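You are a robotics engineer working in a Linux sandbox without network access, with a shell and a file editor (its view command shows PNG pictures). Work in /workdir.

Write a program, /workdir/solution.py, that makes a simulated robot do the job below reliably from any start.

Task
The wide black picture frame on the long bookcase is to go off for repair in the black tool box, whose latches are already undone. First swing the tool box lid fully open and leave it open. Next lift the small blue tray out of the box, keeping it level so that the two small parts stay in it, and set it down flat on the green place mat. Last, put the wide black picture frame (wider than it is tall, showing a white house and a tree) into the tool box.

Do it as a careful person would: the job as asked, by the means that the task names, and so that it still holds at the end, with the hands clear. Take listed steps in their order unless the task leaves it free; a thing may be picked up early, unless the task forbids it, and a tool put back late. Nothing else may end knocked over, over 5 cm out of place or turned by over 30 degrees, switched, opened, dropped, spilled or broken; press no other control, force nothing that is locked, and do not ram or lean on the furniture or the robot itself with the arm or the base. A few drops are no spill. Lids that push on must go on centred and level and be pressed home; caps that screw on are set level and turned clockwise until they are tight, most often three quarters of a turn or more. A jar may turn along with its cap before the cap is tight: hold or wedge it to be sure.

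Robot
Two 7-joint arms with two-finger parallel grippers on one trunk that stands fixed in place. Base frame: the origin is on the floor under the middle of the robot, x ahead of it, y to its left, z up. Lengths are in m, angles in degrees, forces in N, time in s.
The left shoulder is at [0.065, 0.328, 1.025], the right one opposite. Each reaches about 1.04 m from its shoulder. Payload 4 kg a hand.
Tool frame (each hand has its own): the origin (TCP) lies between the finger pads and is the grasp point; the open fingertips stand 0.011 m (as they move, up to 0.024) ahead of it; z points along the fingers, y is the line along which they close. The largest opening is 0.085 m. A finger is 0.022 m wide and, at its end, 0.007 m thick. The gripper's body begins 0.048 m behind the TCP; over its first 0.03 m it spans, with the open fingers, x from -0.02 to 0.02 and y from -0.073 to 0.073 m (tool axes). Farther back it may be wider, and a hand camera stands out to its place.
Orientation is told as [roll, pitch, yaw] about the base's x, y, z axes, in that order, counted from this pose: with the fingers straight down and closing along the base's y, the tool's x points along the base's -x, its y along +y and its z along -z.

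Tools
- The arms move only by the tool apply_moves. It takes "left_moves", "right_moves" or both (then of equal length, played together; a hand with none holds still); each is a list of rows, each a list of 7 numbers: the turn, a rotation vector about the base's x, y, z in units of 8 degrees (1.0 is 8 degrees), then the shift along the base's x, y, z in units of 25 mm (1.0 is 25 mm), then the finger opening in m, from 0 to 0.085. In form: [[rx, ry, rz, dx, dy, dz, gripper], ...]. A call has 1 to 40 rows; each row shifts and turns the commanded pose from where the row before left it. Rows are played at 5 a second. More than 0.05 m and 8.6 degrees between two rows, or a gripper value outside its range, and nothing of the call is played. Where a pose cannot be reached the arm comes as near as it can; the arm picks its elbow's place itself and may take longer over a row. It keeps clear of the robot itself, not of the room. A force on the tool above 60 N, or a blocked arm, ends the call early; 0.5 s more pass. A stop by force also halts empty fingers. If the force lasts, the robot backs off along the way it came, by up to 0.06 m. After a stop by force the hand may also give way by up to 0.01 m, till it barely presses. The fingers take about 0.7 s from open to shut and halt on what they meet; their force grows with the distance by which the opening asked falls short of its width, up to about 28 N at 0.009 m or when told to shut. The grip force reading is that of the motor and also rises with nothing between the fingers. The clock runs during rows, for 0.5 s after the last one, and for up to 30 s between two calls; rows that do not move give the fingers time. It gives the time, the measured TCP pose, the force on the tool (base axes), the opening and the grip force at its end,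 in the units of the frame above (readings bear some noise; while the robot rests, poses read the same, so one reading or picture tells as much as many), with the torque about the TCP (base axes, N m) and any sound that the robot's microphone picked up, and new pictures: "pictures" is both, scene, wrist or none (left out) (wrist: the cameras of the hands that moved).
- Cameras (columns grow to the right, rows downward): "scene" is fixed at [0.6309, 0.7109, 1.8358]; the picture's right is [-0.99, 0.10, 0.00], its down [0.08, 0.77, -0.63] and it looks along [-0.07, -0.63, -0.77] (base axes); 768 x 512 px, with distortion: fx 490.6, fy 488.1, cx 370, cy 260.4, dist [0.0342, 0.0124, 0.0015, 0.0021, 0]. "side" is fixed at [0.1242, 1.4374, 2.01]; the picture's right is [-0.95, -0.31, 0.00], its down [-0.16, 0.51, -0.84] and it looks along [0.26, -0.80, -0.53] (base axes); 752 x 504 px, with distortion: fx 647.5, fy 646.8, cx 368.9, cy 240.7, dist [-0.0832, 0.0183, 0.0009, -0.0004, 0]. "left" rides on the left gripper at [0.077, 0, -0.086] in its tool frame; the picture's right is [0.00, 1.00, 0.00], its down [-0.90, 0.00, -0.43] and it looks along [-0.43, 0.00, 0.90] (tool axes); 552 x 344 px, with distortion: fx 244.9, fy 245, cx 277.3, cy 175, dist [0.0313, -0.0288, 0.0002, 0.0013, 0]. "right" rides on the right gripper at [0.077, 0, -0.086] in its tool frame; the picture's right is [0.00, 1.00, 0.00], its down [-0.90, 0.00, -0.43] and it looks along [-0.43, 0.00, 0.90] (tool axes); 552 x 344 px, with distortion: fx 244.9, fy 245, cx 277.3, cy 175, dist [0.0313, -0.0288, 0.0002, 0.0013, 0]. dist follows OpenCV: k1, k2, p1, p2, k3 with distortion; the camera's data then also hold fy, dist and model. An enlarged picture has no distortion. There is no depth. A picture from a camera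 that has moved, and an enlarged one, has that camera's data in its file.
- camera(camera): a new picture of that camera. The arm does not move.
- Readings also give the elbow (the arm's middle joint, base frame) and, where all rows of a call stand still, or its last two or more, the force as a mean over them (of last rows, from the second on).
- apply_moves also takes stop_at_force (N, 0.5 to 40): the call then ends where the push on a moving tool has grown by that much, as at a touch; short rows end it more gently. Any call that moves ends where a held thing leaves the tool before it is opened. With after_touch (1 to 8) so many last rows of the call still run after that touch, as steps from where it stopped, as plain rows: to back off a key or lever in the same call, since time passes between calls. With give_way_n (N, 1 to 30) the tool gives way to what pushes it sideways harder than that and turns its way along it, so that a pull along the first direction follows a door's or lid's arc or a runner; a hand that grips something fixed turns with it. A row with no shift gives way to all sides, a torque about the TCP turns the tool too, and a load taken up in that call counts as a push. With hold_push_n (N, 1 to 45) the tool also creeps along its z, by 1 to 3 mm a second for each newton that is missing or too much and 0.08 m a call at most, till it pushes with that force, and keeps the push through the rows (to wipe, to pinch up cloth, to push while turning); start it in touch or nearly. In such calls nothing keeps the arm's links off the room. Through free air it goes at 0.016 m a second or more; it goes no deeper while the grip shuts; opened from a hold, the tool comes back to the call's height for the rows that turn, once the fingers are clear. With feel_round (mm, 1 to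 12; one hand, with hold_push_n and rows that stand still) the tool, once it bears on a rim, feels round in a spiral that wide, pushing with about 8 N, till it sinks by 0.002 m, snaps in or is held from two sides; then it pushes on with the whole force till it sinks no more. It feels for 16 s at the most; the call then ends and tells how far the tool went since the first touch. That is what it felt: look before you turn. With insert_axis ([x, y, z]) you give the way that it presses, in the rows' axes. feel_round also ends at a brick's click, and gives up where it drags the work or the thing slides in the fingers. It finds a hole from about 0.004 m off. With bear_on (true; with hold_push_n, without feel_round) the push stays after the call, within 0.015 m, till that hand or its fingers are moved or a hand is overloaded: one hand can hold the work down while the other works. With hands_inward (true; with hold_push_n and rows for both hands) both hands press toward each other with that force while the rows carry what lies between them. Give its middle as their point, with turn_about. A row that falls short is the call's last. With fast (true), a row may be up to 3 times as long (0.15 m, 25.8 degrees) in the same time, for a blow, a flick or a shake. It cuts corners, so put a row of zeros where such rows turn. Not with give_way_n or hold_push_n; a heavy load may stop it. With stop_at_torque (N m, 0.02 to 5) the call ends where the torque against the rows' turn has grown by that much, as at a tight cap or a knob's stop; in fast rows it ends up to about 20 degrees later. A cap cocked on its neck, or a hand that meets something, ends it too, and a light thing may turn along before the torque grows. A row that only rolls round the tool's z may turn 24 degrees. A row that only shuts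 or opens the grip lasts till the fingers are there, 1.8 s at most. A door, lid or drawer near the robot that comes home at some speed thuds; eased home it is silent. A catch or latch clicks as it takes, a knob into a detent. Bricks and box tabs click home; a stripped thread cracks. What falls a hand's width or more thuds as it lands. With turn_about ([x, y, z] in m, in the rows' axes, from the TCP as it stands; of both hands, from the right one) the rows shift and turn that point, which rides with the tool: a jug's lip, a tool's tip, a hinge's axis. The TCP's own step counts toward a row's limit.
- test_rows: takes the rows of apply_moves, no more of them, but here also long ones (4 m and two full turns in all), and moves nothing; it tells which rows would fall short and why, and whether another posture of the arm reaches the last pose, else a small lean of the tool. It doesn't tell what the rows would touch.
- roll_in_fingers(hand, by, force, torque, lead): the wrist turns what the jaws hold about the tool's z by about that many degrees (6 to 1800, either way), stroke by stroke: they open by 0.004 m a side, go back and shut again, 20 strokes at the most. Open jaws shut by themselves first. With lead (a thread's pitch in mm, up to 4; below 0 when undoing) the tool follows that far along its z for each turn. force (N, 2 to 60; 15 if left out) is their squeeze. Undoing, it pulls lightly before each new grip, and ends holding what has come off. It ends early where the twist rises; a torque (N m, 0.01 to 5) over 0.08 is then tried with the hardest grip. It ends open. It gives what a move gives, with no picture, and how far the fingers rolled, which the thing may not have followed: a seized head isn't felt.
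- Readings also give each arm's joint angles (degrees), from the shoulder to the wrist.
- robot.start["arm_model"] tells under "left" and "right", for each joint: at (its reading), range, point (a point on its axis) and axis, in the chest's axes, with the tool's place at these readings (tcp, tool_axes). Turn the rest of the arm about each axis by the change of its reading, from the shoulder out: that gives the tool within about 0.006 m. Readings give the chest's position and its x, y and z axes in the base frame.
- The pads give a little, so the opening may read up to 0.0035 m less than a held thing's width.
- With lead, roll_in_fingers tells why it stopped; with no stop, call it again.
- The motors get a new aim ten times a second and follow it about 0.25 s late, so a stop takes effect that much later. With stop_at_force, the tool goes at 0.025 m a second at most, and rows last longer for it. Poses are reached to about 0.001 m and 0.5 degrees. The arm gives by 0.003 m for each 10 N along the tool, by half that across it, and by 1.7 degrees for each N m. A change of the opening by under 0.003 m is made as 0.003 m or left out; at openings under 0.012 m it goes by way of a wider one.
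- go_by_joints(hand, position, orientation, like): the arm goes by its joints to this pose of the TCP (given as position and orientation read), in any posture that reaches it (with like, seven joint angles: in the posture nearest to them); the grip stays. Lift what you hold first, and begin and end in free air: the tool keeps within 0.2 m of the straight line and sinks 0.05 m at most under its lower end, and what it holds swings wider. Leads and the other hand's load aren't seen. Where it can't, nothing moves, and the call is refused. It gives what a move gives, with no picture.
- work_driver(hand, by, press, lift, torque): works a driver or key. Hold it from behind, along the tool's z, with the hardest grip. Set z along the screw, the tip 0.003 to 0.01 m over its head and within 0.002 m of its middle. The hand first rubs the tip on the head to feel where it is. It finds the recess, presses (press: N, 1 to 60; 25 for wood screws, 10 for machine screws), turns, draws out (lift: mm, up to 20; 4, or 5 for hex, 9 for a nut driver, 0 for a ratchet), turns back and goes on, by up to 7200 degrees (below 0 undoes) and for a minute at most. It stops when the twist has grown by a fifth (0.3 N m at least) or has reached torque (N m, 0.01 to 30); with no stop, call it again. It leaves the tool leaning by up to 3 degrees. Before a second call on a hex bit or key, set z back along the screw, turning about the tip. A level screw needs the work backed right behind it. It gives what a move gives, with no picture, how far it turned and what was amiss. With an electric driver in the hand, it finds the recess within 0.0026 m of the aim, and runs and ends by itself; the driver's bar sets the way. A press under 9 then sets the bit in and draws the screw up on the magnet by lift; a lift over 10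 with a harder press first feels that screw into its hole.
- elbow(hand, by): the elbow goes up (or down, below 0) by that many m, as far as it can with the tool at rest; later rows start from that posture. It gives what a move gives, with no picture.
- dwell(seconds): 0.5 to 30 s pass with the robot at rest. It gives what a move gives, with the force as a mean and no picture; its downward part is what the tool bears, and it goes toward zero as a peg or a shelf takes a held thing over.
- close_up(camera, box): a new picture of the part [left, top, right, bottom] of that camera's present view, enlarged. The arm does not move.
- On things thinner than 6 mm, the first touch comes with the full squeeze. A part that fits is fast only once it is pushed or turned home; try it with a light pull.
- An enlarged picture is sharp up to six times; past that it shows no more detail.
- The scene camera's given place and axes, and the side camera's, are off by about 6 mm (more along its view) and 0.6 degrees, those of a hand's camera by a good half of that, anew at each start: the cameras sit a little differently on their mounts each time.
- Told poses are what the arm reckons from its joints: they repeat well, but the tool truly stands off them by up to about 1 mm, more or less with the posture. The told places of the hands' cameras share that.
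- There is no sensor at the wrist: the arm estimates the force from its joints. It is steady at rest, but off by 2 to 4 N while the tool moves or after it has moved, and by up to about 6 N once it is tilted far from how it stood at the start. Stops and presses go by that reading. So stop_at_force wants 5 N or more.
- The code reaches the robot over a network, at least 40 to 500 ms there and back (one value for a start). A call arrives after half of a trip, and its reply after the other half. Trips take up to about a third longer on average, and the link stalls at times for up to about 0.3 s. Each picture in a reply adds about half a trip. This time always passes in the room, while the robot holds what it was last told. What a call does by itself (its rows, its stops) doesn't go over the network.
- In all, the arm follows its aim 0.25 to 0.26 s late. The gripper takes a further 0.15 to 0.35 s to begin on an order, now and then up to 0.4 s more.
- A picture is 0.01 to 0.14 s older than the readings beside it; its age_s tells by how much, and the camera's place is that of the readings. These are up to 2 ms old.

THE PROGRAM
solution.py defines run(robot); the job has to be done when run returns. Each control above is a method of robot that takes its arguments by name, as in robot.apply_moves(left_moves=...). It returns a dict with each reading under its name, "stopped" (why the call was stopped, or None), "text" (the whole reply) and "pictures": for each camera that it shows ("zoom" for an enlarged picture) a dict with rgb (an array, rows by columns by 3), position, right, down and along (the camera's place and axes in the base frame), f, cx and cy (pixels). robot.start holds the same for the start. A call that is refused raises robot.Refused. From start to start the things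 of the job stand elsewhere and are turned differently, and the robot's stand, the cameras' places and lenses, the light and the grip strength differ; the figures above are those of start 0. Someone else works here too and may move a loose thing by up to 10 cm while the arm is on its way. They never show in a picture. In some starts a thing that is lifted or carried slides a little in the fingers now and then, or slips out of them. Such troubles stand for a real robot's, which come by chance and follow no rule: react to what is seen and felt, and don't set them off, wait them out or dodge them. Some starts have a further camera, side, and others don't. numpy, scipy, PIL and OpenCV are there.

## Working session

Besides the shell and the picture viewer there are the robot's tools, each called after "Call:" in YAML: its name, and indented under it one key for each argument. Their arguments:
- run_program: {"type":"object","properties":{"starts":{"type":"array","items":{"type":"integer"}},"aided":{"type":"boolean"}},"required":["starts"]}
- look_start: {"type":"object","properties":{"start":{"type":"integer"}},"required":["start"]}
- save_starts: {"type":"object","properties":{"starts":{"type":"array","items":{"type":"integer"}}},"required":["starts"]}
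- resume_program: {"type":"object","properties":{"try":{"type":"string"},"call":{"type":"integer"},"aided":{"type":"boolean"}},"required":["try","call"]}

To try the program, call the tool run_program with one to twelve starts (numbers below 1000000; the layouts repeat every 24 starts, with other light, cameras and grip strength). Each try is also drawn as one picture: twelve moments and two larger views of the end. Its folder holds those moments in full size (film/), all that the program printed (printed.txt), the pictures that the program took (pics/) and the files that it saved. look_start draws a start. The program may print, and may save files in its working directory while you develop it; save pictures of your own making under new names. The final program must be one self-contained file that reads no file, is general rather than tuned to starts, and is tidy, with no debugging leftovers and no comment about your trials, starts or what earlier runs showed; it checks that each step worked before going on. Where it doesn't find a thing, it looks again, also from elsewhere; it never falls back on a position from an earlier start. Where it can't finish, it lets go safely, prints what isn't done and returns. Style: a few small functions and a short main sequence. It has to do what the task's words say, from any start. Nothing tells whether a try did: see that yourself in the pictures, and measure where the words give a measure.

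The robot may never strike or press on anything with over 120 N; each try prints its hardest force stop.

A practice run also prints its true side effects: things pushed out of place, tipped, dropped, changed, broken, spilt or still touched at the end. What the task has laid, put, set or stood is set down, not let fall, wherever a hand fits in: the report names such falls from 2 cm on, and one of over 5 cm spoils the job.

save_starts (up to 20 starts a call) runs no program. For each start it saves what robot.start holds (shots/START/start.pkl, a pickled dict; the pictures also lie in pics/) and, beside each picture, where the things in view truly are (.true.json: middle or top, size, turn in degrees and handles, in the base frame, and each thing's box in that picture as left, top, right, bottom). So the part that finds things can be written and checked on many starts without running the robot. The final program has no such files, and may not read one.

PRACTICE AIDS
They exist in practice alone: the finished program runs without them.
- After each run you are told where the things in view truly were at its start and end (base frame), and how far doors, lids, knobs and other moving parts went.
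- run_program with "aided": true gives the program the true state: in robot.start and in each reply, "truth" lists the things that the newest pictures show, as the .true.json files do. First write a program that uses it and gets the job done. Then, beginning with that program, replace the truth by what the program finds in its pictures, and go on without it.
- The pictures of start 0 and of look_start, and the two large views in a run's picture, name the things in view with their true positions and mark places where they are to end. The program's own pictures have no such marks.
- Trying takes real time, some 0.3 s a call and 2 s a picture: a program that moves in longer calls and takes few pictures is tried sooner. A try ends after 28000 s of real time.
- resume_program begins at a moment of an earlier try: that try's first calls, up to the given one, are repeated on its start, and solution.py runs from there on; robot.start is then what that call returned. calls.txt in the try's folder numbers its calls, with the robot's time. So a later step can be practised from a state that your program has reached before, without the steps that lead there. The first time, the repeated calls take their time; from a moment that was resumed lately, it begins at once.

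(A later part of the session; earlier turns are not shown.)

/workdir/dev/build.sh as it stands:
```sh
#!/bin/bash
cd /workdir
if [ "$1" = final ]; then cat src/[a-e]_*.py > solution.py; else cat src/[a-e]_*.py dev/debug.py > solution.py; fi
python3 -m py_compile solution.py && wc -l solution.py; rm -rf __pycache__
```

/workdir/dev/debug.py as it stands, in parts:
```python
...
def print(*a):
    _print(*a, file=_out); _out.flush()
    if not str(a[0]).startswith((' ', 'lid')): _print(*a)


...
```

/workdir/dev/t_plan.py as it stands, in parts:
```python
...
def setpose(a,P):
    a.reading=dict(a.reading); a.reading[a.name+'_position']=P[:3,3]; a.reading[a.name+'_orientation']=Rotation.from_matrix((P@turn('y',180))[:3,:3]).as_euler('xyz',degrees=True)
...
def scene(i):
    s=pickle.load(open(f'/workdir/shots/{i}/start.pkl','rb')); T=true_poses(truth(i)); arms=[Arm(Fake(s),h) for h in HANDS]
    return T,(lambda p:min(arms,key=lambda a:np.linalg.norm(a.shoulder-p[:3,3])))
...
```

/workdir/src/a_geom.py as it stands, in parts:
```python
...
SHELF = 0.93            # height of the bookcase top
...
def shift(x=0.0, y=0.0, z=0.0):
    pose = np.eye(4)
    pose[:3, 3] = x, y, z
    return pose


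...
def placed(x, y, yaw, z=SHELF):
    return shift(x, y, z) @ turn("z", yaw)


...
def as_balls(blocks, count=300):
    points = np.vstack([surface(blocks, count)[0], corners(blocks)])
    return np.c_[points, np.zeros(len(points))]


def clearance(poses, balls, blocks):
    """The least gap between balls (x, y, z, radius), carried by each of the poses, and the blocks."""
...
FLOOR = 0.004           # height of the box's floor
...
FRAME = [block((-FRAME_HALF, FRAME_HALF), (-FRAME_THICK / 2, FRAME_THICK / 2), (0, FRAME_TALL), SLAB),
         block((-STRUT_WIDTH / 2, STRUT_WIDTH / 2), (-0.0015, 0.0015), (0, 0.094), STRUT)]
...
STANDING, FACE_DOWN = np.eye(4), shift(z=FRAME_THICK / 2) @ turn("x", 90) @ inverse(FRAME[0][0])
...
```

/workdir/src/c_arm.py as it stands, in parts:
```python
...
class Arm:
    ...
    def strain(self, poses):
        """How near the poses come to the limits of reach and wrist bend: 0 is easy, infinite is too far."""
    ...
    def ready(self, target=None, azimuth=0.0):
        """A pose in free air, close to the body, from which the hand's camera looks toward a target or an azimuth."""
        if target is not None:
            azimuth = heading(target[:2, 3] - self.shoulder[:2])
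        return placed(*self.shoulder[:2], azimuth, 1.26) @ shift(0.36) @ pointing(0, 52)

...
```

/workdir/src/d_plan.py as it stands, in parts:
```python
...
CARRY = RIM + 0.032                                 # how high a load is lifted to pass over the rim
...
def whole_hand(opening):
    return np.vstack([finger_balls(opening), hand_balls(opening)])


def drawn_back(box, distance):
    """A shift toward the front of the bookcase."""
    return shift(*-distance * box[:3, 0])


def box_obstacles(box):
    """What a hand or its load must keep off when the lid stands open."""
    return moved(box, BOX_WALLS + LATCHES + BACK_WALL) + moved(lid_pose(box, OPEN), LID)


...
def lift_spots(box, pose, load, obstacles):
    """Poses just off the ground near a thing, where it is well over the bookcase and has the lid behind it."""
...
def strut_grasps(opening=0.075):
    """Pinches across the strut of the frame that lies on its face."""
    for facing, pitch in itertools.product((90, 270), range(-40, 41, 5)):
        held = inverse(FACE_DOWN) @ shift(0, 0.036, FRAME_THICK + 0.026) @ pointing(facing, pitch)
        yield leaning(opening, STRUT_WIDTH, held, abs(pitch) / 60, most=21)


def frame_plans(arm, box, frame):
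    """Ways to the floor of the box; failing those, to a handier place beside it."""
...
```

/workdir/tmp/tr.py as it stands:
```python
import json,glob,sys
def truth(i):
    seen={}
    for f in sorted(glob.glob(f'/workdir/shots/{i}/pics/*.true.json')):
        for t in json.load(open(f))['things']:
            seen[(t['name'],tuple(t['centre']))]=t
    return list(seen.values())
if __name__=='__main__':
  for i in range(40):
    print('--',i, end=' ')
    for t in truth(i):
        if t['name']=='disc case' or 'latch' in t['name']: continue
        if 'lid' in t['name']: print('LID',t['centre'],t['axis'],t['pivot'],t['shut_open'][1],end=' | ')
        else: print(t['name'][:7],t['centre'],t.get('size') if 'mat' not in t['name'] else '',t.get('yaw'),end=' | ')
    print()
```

Call:
resume_program:
  try: "runs/023_start120"
  call: 135
  aided: true

```text
start 120: the program ran to its end; ended at 404 s after 109 calls; force stops 0; side effects: frame was dropped, not set down; picture frame was let fall 8 cm into its place; picture: runs/033_start120/film.png
truly, at the start (base frame, m): tool box lid middle [0.677, 0.01, 1.095], turned to -0.0 degrees (shut 0.0, open 100.0); cork place mat middle [0.68, 0.34, 0.931], turned -90.0 degrees; picture frame middle [0.627, -0.374, 1.002], turned 37.0 degrees; tool box left latch middle [0.547, 0.122, 1.02], turned to 90.0 degrees (shut 0.0, open 90.0); tool box right latch middle [0.547, -0.102, 1.02], turned to 90.0 degrees (shut 0.0, open 90.0); picture frame middle [0.675, 0.549, 0.99], turned -104.0 degrees; disc case middle [0.627, 0.327, 0.812], turned -90.0 degrees; disc case middle [0.63, 0.351, 0.812], turned -90.0 degrees; disc case middle [0.628, 0.291, 0.812], turned -90.0 degrees; disc case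 middle [0.635, 0.339, 0.812], turned -90.0 degrees; disc case middle [0.633, 0.303, 0.812], turned -90.0 degrees; disc case middle [0.635, 0.315, 0.812], turned -90.0 degrees; disc case middle [0.632, 0.267, 0.812], turned -90.0 degrees; disc case middle [0.636, 0.279, 0.812], turned -90.0 degrees; disc case middle [0.629, 0.255, 0.812], turned -90.0 degrees; disc case middle [0.631, 0.243, 0.812], turned -90.0 degrees
truly, at the end (base frame, m): tool box lid middle [0.846, 0.011, 1.153], turned to 100.0 degrees (shut 0.0, open 100.0); label dish middle [0.673, 0.34, 0.943], turned 0.0 degrees; cork place mat middle [0.68, 0.34, 0.931], turned -90.0 degrees; picture frame middle [0.688, 0.005, 0.95], turned -179.0 degrees; gig box top [0.681, 0.011, 0.934], turned -90.0 degrees; tool box left latch middle [0.548, 0.123, 1.02], turned to 90.0 degrees (shut 0.0, open 90.0); tool box right latch middle [0.548, -0.101, 1.02], turned to 90.0 degrees (shut 0.0, open 90.0); fader cap middle [0.653, 0.341, 0.943], turned 0.0 degrees; fader cap middle [0.693, 0.34, 0.943], turned 0.0 degrees; picture frame middle [0.675, 0.549, 0.99], turned -104.0 degrees
truly, parts that move: tool box lid turns from 0 (shut) to 100 (open) degrees: -0 at the start, -0 to 100 on the way, 100 at the end; tool box left latch turns from 0 (shut) to 90 (open) degrees: 90 at the start, 90 to 90 on the way, 90 at the end; tool box right latch turns from 0 (shut) to 90 (open) degrees: 90 at the start, 90 to 90 on the way, 90 at the end
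stow_frame: no way to the frame was found
stow_frame: no way to the frame was found
stow_frame: no way to the frame was found
stow_frame: no way to the frame was found
stow_frame: no way to the frame was found
stow_frame: no way to the frame was found
stow_frame: no way to the frame was found
False
```

Call:
resume_program:
  try: "runs/023_start127"
  call: 158
  aided: true

```text
start 127: the program ran to its end; ended at 425 s after 68 calls; force stops 0; side effects: none; picture: runs/034_start127/film.png
truly, at the start (base frame, m): tool box lid middle [0.627, 0.01, 1.095], turned to -0.0 degrees (shut 0.0, open 100.0); cork place mat middle [0.63, 0.34, 0.931], turned -90.0 degrees; picture frame middle [0.543, -0.389, 1.002], turned 102.0 degrees; tool box left latch middle [0.497, 0.122, 1.02], turned to 90.0 degrees (shut 0.0, open 90.0); tool box right latch middle [0.497, -0.102, 1.02], turned to 90.0 degrees (shut 0.0, open 90.0); picture frame middle [0.625, 0.549, 0.99], turned -104.0 degrees; disc case middle [0.577, 0.327, 0.812], turned -90.0 degrees; disc case middle [0.58, 0.351, 0.812], turned -90.0 degrees; disc case middle [0.578, 0.291, 0.812], turned -90.0 degrees; disc case middle [0.585, 0.339, 0.812], turned -90.0 degrees; disc case middle [0.585, 0.315, 0.812], turned -90.0 degrees; disc case middle [0.583, 0.303, 0.812], turned -90.0 degrees; disc case middle [0.586, 0.279, 0.812], turned -90.0 degrees; disc case middle [0.582, 0.267, 0.812], turned -90.0 degrees; disc case middle [0.579, 0.255, 0.812], turned -90.0 degrees; disc case middle [0.581, 0.243, 0.812], turned -90.0 degrees
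truly, at the end (base frame, m): tool box lid middle [0.796, 0.01, 1.153], turned to 100.0 degrees (shut 0.0, open 100.0); label dish middle [0.631, 0.343, 0.943], turned 2.0 degrees; cork place mat middle [0.63, 0.34, 0.931], turned -90.0 degrees; picture frame middle [0.623, 0.067, 1.02], turned 23.0 degrees; gig box top [0.63, 0.009, 0.934], turned -90.0 degrees; tool box left latch middle [0.497, 0.121, 1.02], turned to 90.0 degrees (shut 0.0, open 90.0); tool box right latch middle [0.498, -0.103, 1.02], turned to 90.0 degrees (shut 0.0, open 90.0); fader cap middle [0.611, 0.343, 0.943], turned 2.0 degrees; fader cap middle [0.651, 0.344, 0.943], turned 1.0 degrees; picture frame middle [0.625, 0.549, 0.99], turned -104.0 degrees
truly, parts that move: tool box lid turns from 0 (shut) to 100 (open) degrees: -0 at the start, -0 to 100 on the way, 100 at the end; tool box left latch turns from 0 (shut) to 90 (open) degrees: 90 at the start, 90 to 90 on the way, 90 at the end; tool box right latch turns from 0 (shut) to 90 (open) degrees: 90 at the start, 90 to 90 on the way, 90 at the end
stow_frame: the frame is not where it was
True
```

Call:
resume_program:
  try: "runs/023_start126"
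  call: 135
  aided: true

```text
start 126: the program ran to its end; ended at 358 s after 49 calls; force stops 0; side effects: none; picture: runs/035_start126/film.png
truly, at the start (base frame, m): tool box lid middle [0.627, 0.01, 1.095], turned to -0.0 degrees (shut 0.0, open 100.0); cork place mat middle [0.63, 0.34, 0.931], turned -90.0 degrees; picture frame middle [0.668, -0.45, 1.002], turned -144.0 degrees; tool box left latch middle [0.497, 0.122, 1.02], turned to 90.0 degrees (shut 0.0, open 90.0); tool box right latch middle [0.497, -0.102, 1.02], turned to 90.0 degrees (shut 0.0, open 90.0); picture frame middle [0.625, 0.549, 0.99], turned -104.0 degrees; disc case middle [0.577, 0.327, 0.812], turned -90.0 degrees; disc case middle [0.58, 0.351, 0.812], turned -90.0 degrees; disc case middle [0.578, 0.291, 0.812], turned -90.0 degrees; disc case middle [0.585, 0.339, 0.812], turned -90.0 degrees; disc case middle [0.585, 0.315, 0.812], turned -90.0 degrees; disc case middle [0.583, 0.303, 0.812], turned -90.0 degrees; disc case middle [0.586, 0.279, 0.812], turned -90.0 degrees; disc case middle [0.582, 0.267, 0.812], turned -90.0 degrees; disc case middle [0.579, 0.255, 0.812], turned -90.0 degrees; disc case middle [0.581, 0.243, 0.812], turned -90.0 degrees
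truly, at the end (base frame, m): tool box lid middle [0.797, 0.01, 1.153], turned to 100.0 degrees (shut 0.0, open 100.0); label dish middle [0.625, 0.338, 0.943], turned -2.0 degrees; cork place mat middle [0.63, 0.34, 0.931], turned -90.0 degrees; picture frame middle [0.613, -0.083, 1.02], turned 153.0 degrees; gig box top [0.631, 0.011, 0.934], turned -90.0 degrees; tool box left latch middle [0.499, 0.123, 1.02], turned to 90.0 degrees (shut 0.0, open 90.0); tool box right latch middle [0.498, -0.101, 1.02], turned to 90.0 degrees (shut 0.0, open 90.0); fader cap middle [0.605, 0.339, 0.943], turned -2.0 degrees; fader cap middle [0.645, 0.337, 0.943], turned -2.0 degrees; picture frame middle [0.625, 0.549, 0.99], turned -104.0 degrees
truly, parts that move: tool box lid turns from 0 (shut) to 100 (open) degrees: -0 at the start, -0 to 100 on the way, 100 at the end; tool box left latch turns from 0 (shut) to 90 (open) degrees: 90 at the start, 90 to 90 on the way, 90 at the end; tool box right latch turns from 0 (shut) to 90 (open) degrees: 90 at the start, 90 to 90 on the way, 90 at the end
True
```

```bash
cd /workdir; head -30 runs/033_start120/log.txt | cut -c1-220; cat tmp/m13.py
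```

```text
  #1 look [('tool box ', [0.846, 0.011, 1.153], 100.0), ('label dis', [0.673, 0.34, 0.943], 0), ('picture f', [0.688, 0.005, 0.95], 102)]
 * cell box at [683.  13. 930.] yaw 0.0 ERR [2. 2. 0. 0.]
 * lid 100.0 100.0
  #9 l t215 n5 p[ 385.2  164.9 1260.3] o[  0  52 153] F[-0.8  0.8 -1.8] op85.1 q[ 16 -27  -4 107  -9  48   9]   
  #10 look [('tool box ', [0.846, 0.011, 1.153], 100.0), ('label dis', [0.673, 0.34, 0.943], 0), ('picture f', [0.688, 0.005, 0.95], 102)]
  #11 l t217 n5 p[ 540.3   86.1 1210.6] o[  0  36 153] F[-1.5 -0.1 -1.7] op85.1 q[ 16   6 -13  81   2  57  -2]   
  #12 look [('tool box ', [0.846, 0.011, 1.153], 100.0), ('label dis', [0.673, 0.34, 0.943], 0), ('picture f', [0.688, 0.005, 0.95], 102)]
  #13 l t220 n6 p[ 512.2  100.2 1254.2] o[  0  36 153] F[-1.2  0.9 -0.9] op85.1 q[ 15   3 -12  77   1  65   0]   
  #14 l t221 n4 p[ 385.5  164.7 1259.3] o[  0  52 153] F[-0.9  1.1 -2. ] op85.1 q[ 15 -27  -4 108 -11  48  10]   
  #15 l t222 n1 p[ 385.8  164.6 1259.4] o[  0  52 153] F[-0.7  1.1 -1.8] op85.1 q[ 15 -27  -4 108 -10  48  10]   
  #16 l t224 n0 p[ 424.9  328.3 1260. ] o[  0  52 180] F[-0.9  1.1 -0.9] op85.1 q[ -2 -27  -1 108  -1  47   1]   
 * inside frame at [689. -63. 965.] yaw -178.8 posture 4 ERR [ 0.1 -9.4  4.   0.2]
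  #17 r t236 n4 p[ 385.2 -190.1 1260.3] o[   0   52 -157] F[ 0.9 -0.1  1.3] op85.1 q[ 10 -28  -5 108 -10  49  10]   
stow_frame: no way to the frame was found
  #18 r t237 n1 p[ 385.5 -190.6 1260.2] o[   0   52 -157] F[0.4 0.  1.3] op85.1 q[ 10 -28  -5 108 -10  49  10]   
  #19 r t238 n0 p[ 415.4 -331.8 1259.7] o[   0   52 -180] F[0.9 1.8 0.9] op85.1 q[ -3 -28   0 108  -3  48   4]   
  #20 look [('tool box ', [0.846, 0.011, 1.153], 100.0), ('label dis', [0.673, 0.34, 0.943], 0), ('picture f', [0.688, 0.005, 0.95], 102)]
 * lid 100.0 100.0
  #24 l t242 n5 p[ 385.8  164.1 1259.4] o[  0  52 153] F[-1.8  0.4 -1.3] op85.1 q[ 15 -27  -5 107 -10  48  10]   
  #25 look [('tool box ', [0.846, 0.011, 1.153], 100.0), ('label dis', [0.673, 0.34, 0.943], 0), ('picture f', [0.688, 0.005, 0.95], 102)]
  #26 l t245 n5 p[ 540.2   87.1 1211.3] o[  0  36 154] F[-1.   0.2 -1.2] op85.1 q[ 14   6 -14  80   2  57  -2]   
  #27 look [('tool box ', [0.846, 0.011, 1.153], 100.0), ('label dis', [0.673, 0.34, 0.943], 0), ('picture f', [0.688, 0.005, 0.95], 102)]
  #28 l t248 n6 p[ 511.5  101.  1255.1] o[  0  36 154] F[-1.6  1.  -0.7] op85.1 q[ 14   3 -14  76   1  65  -1]   
  #29 l t249 n4 p[ 385.9  165.4 1258.9] o[  0  52 153] F[-1.9  1.1 -2.1] op85.1 q[ 14 -27  -5 108 -11  48  12]   
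  #30 l t250 n1 p[ 386.2  165.3 1258.9] o[  0  52 153] F[-2.  1. -2.] op85.1 q[ 14 -27  -5 108 -11  48  12]   
  #31 l t251 n0 p[ 425.3  328.7 1260. ] o[   0   52 -180] F[-1.7 -1.  -1.5] op85.1 q[ -3 -27  -1 107  -2  47   2]   
 * inside frame at [689. -62. 965.] yaw -177.2 posture 4 ERR [ 0.3 -8.9  4.   1.8]
  #32 r t265 n4 p[ 385.8 -190.2 1260.5] o[   0   52 -157] F[-0.2 -0.2  2.4] op85.1 q[ 11 -28  -5 108 -10  49  10]   
stow_frame: no way to the frame was found
  #33 r t266 n1 p[ 385.8 -190.3 1260.5] o[   0   52 -157] F[-0.1 -0.3  2.8] op85.1 q[ 11 -28  -5 108 -10  49  10]   
import sys; sys.path.insert(0,'/workdir/dev'); argv=sys.argv; sys.argv=argv[:1]
from t_plan import *
print(sorted(collections.Counter(tuple((scene(i)[0]['box'][:2,3]*100).round()) for i in range(24)).items()))
T,nearest=scene(8)
for dx,dy in itertools.product((0,0.005,0.01,0.015),(0,0.008)):
    box=placed(.73+dx,.06+dy,.6); frame=box@placed(-0.04,-0.38,-90,0)@FACE_DOWN; a=nearest(frame); setpose(a,a.ready(frame)); out=[]
    for p in itertools.islice(frame_plans(a,box,frame),3):
        p=p.way; out.append('(%s %.2f)'%(desc(p[-1]),a.strain(fill_in(p)).max()))
    print(dx,dy,*out)
```

View /workdir/runs/033_start120/film.png

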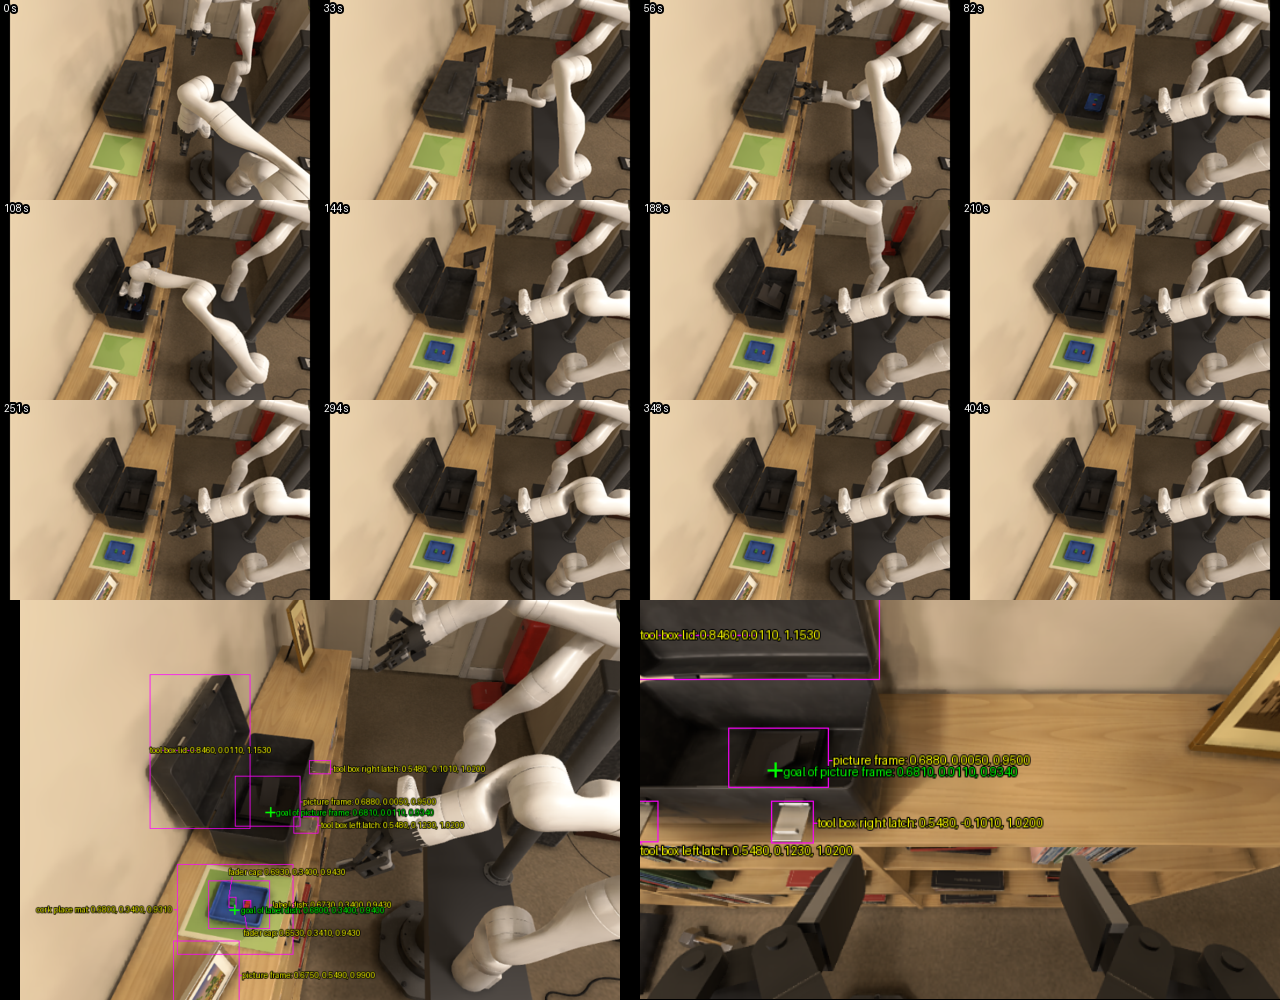

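```bash
cd /workdir && cat > tmp/n10.py <<'E'
import sys; sys.path.insert(0,'/workdir/dev'); argv=sys.argv; sys.argv=argv[:1]
from t_plan import *
T,nearest=scene(0)
box=placed(.683,.013,0)
for yaw,x,y in ((-178.8,.688,.0),(-178.8,.683,.0),(0,.683,.0),(90,.683,0),(-90,.683,0),(80,.683,-.05),(-100,.683,.05)):
    frame=placed(x,y,yaw,SHELF+FLOOR)@FACE_DOWN; a=nearest(frame); setpose(a,a.ready(frame))
    load=as_balls(FRAME); obs=box_obstacles(box); raised=lift_spots(box,frame,load,obs)
    lifted=shift(z=CARRY-.012)@drawn_back(box,.015)@raised
    best=max((np.min(clearance(frame@g.entries,whole_hand(g.opening),obs),axis=1)-1*(a.strain(frame@g.entries).max(1)==np.inf)).max() for g in strut_grasps())
    print(yaw,'load gap %.3f'%clearance(frame,load,obs),'spots',len(raised),'lifted',clearance(lifted,load,obs).max() if len(raised) else None,'entry gap %.3f'%best,'plans',len(list(itertools.islice(frame_plans(a,box,frame),3))))
E
python3 tmp/n10.py
```

```text
-178.8 load gap 0.001 spots 0 lifted None entry gap 0.020 plans 0
-178.8 load gap 0.006 spots 6 lifted 0.03599999999999991 entry gap 0.020 plans 0
0 load gap 0.007 spots 6 lifted 0.03599999999999991 entry gap 0.021 plans 0
90 load gap 0.021 spots 5 lifted 0.036456309467635284 entry gap 0.013 plans 3
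-90 load gap 0.021 spots 5 lifted 0.03645630946763529 entry gap 0.027 plans 3
80 load gap 0.007 spots 8 lifted 0.03599999999999992 entry gap 0.018 plans 0
-100 load gap 0.007 spots 10 lifted 0.03599999999999995 entry gap 0.027 plans 0
```

```bash
cd /workdir && dev/build.sh final && diff old/solution_24of24.py solution.py | head -80; grep -n "open(\|pickle\|truth\|import " solution.py
```

```text
1012 solution.py
435c435
<     """The frame on the floor of the box, in any posture."""
---
>     """The frame's pose on the floor of the box, in any posture, or None."""
438c438,447
<     return best_fit(OUTLINE, outline_colours, against_box(views, box), *groups, tries=4)
---
>     pose, match = best_fit(OUTLINE, outline_colours, against_box(views, box), *groups, tries=4)
>     return pose if match > 0.1 else None
> 
> 
> def frame_shows_at(views, box, pose):
>     """Whether the frame shows at about this pose in the box; that takes less evidence than a search does."""
>     steps, origin = np.arange(-0.02, 0.021, 0.01), shift(*pose[:3, 3])
>     poses = grid(steps, steps, (-6, 0, 6), origin) @ inverse(origin) @ pose
>     return (within(inverse(box) @ pose, FRAME, BODY)
>             and best_fit(OUTLINE, outline_colours, against_box(views, box), poses, tries=2)[1] > -0.15)
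581c590
< Plan = collections.namedtuple("Plan", "opening width way")
---
> Plan = collections.namedtuple("Plan", "opening width way goal")
631c640
<     return (Plan(WIDE, LIP_WIDTH, way) for way, in cheapest_first(options))
---
>     return (Plan(WIDE, LIP_WIDTH, way, lid_pose(box, OPEN)) for way, in cheapest_first(options))
676c685
<                 yield Plan(grasp.opening, grasp.width, way)
---
>                 yield Plan(grasp.opening, grasp.width, way, goal)
944,945c953,954
< def frame_in_box(cell):
<     """Look into the box from two places; gives the frame's pose there, or None."""
---
> def look_into_box(cell):
>     """Views of the box's inside from two places."""
953,954c962
<     frame, match = locate_frame_inside(views, cell.box)
<     return frame if match > 0.1 else None
---
>     return views
960c968
<     frame = frame_in_box(cell) if postures is POSTURES else None
---
>     frame = locate_frame_inside(look_into_box(cell), cell.box) if postures is POSTURES else None
976,977c984,987
<     carry(arm, "frame", approach(cell, arm, "frame", model, sift, plans, frame))
<     if frame_in_box(cell) is None:
---
>     plan = approach(cell, arm, "frame", model, sift, plans, frame)
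>     carry(arm, "frame", plan)
>     views = look_into_box(cell)
>     if not frame_shows_at(views, cell.box, plan.goal) and locate_frame_inside(views, cell.box) is None:
7:import collections
8:import copy
9:import itertools
11:import cv2
12:import numpy as np
13:from scipy.spatial.transform import Rotation
800:    def stands_open(self):
855:    if cell.box is not None and cell.stands_open():
874:    if not cell.stands_open():
```

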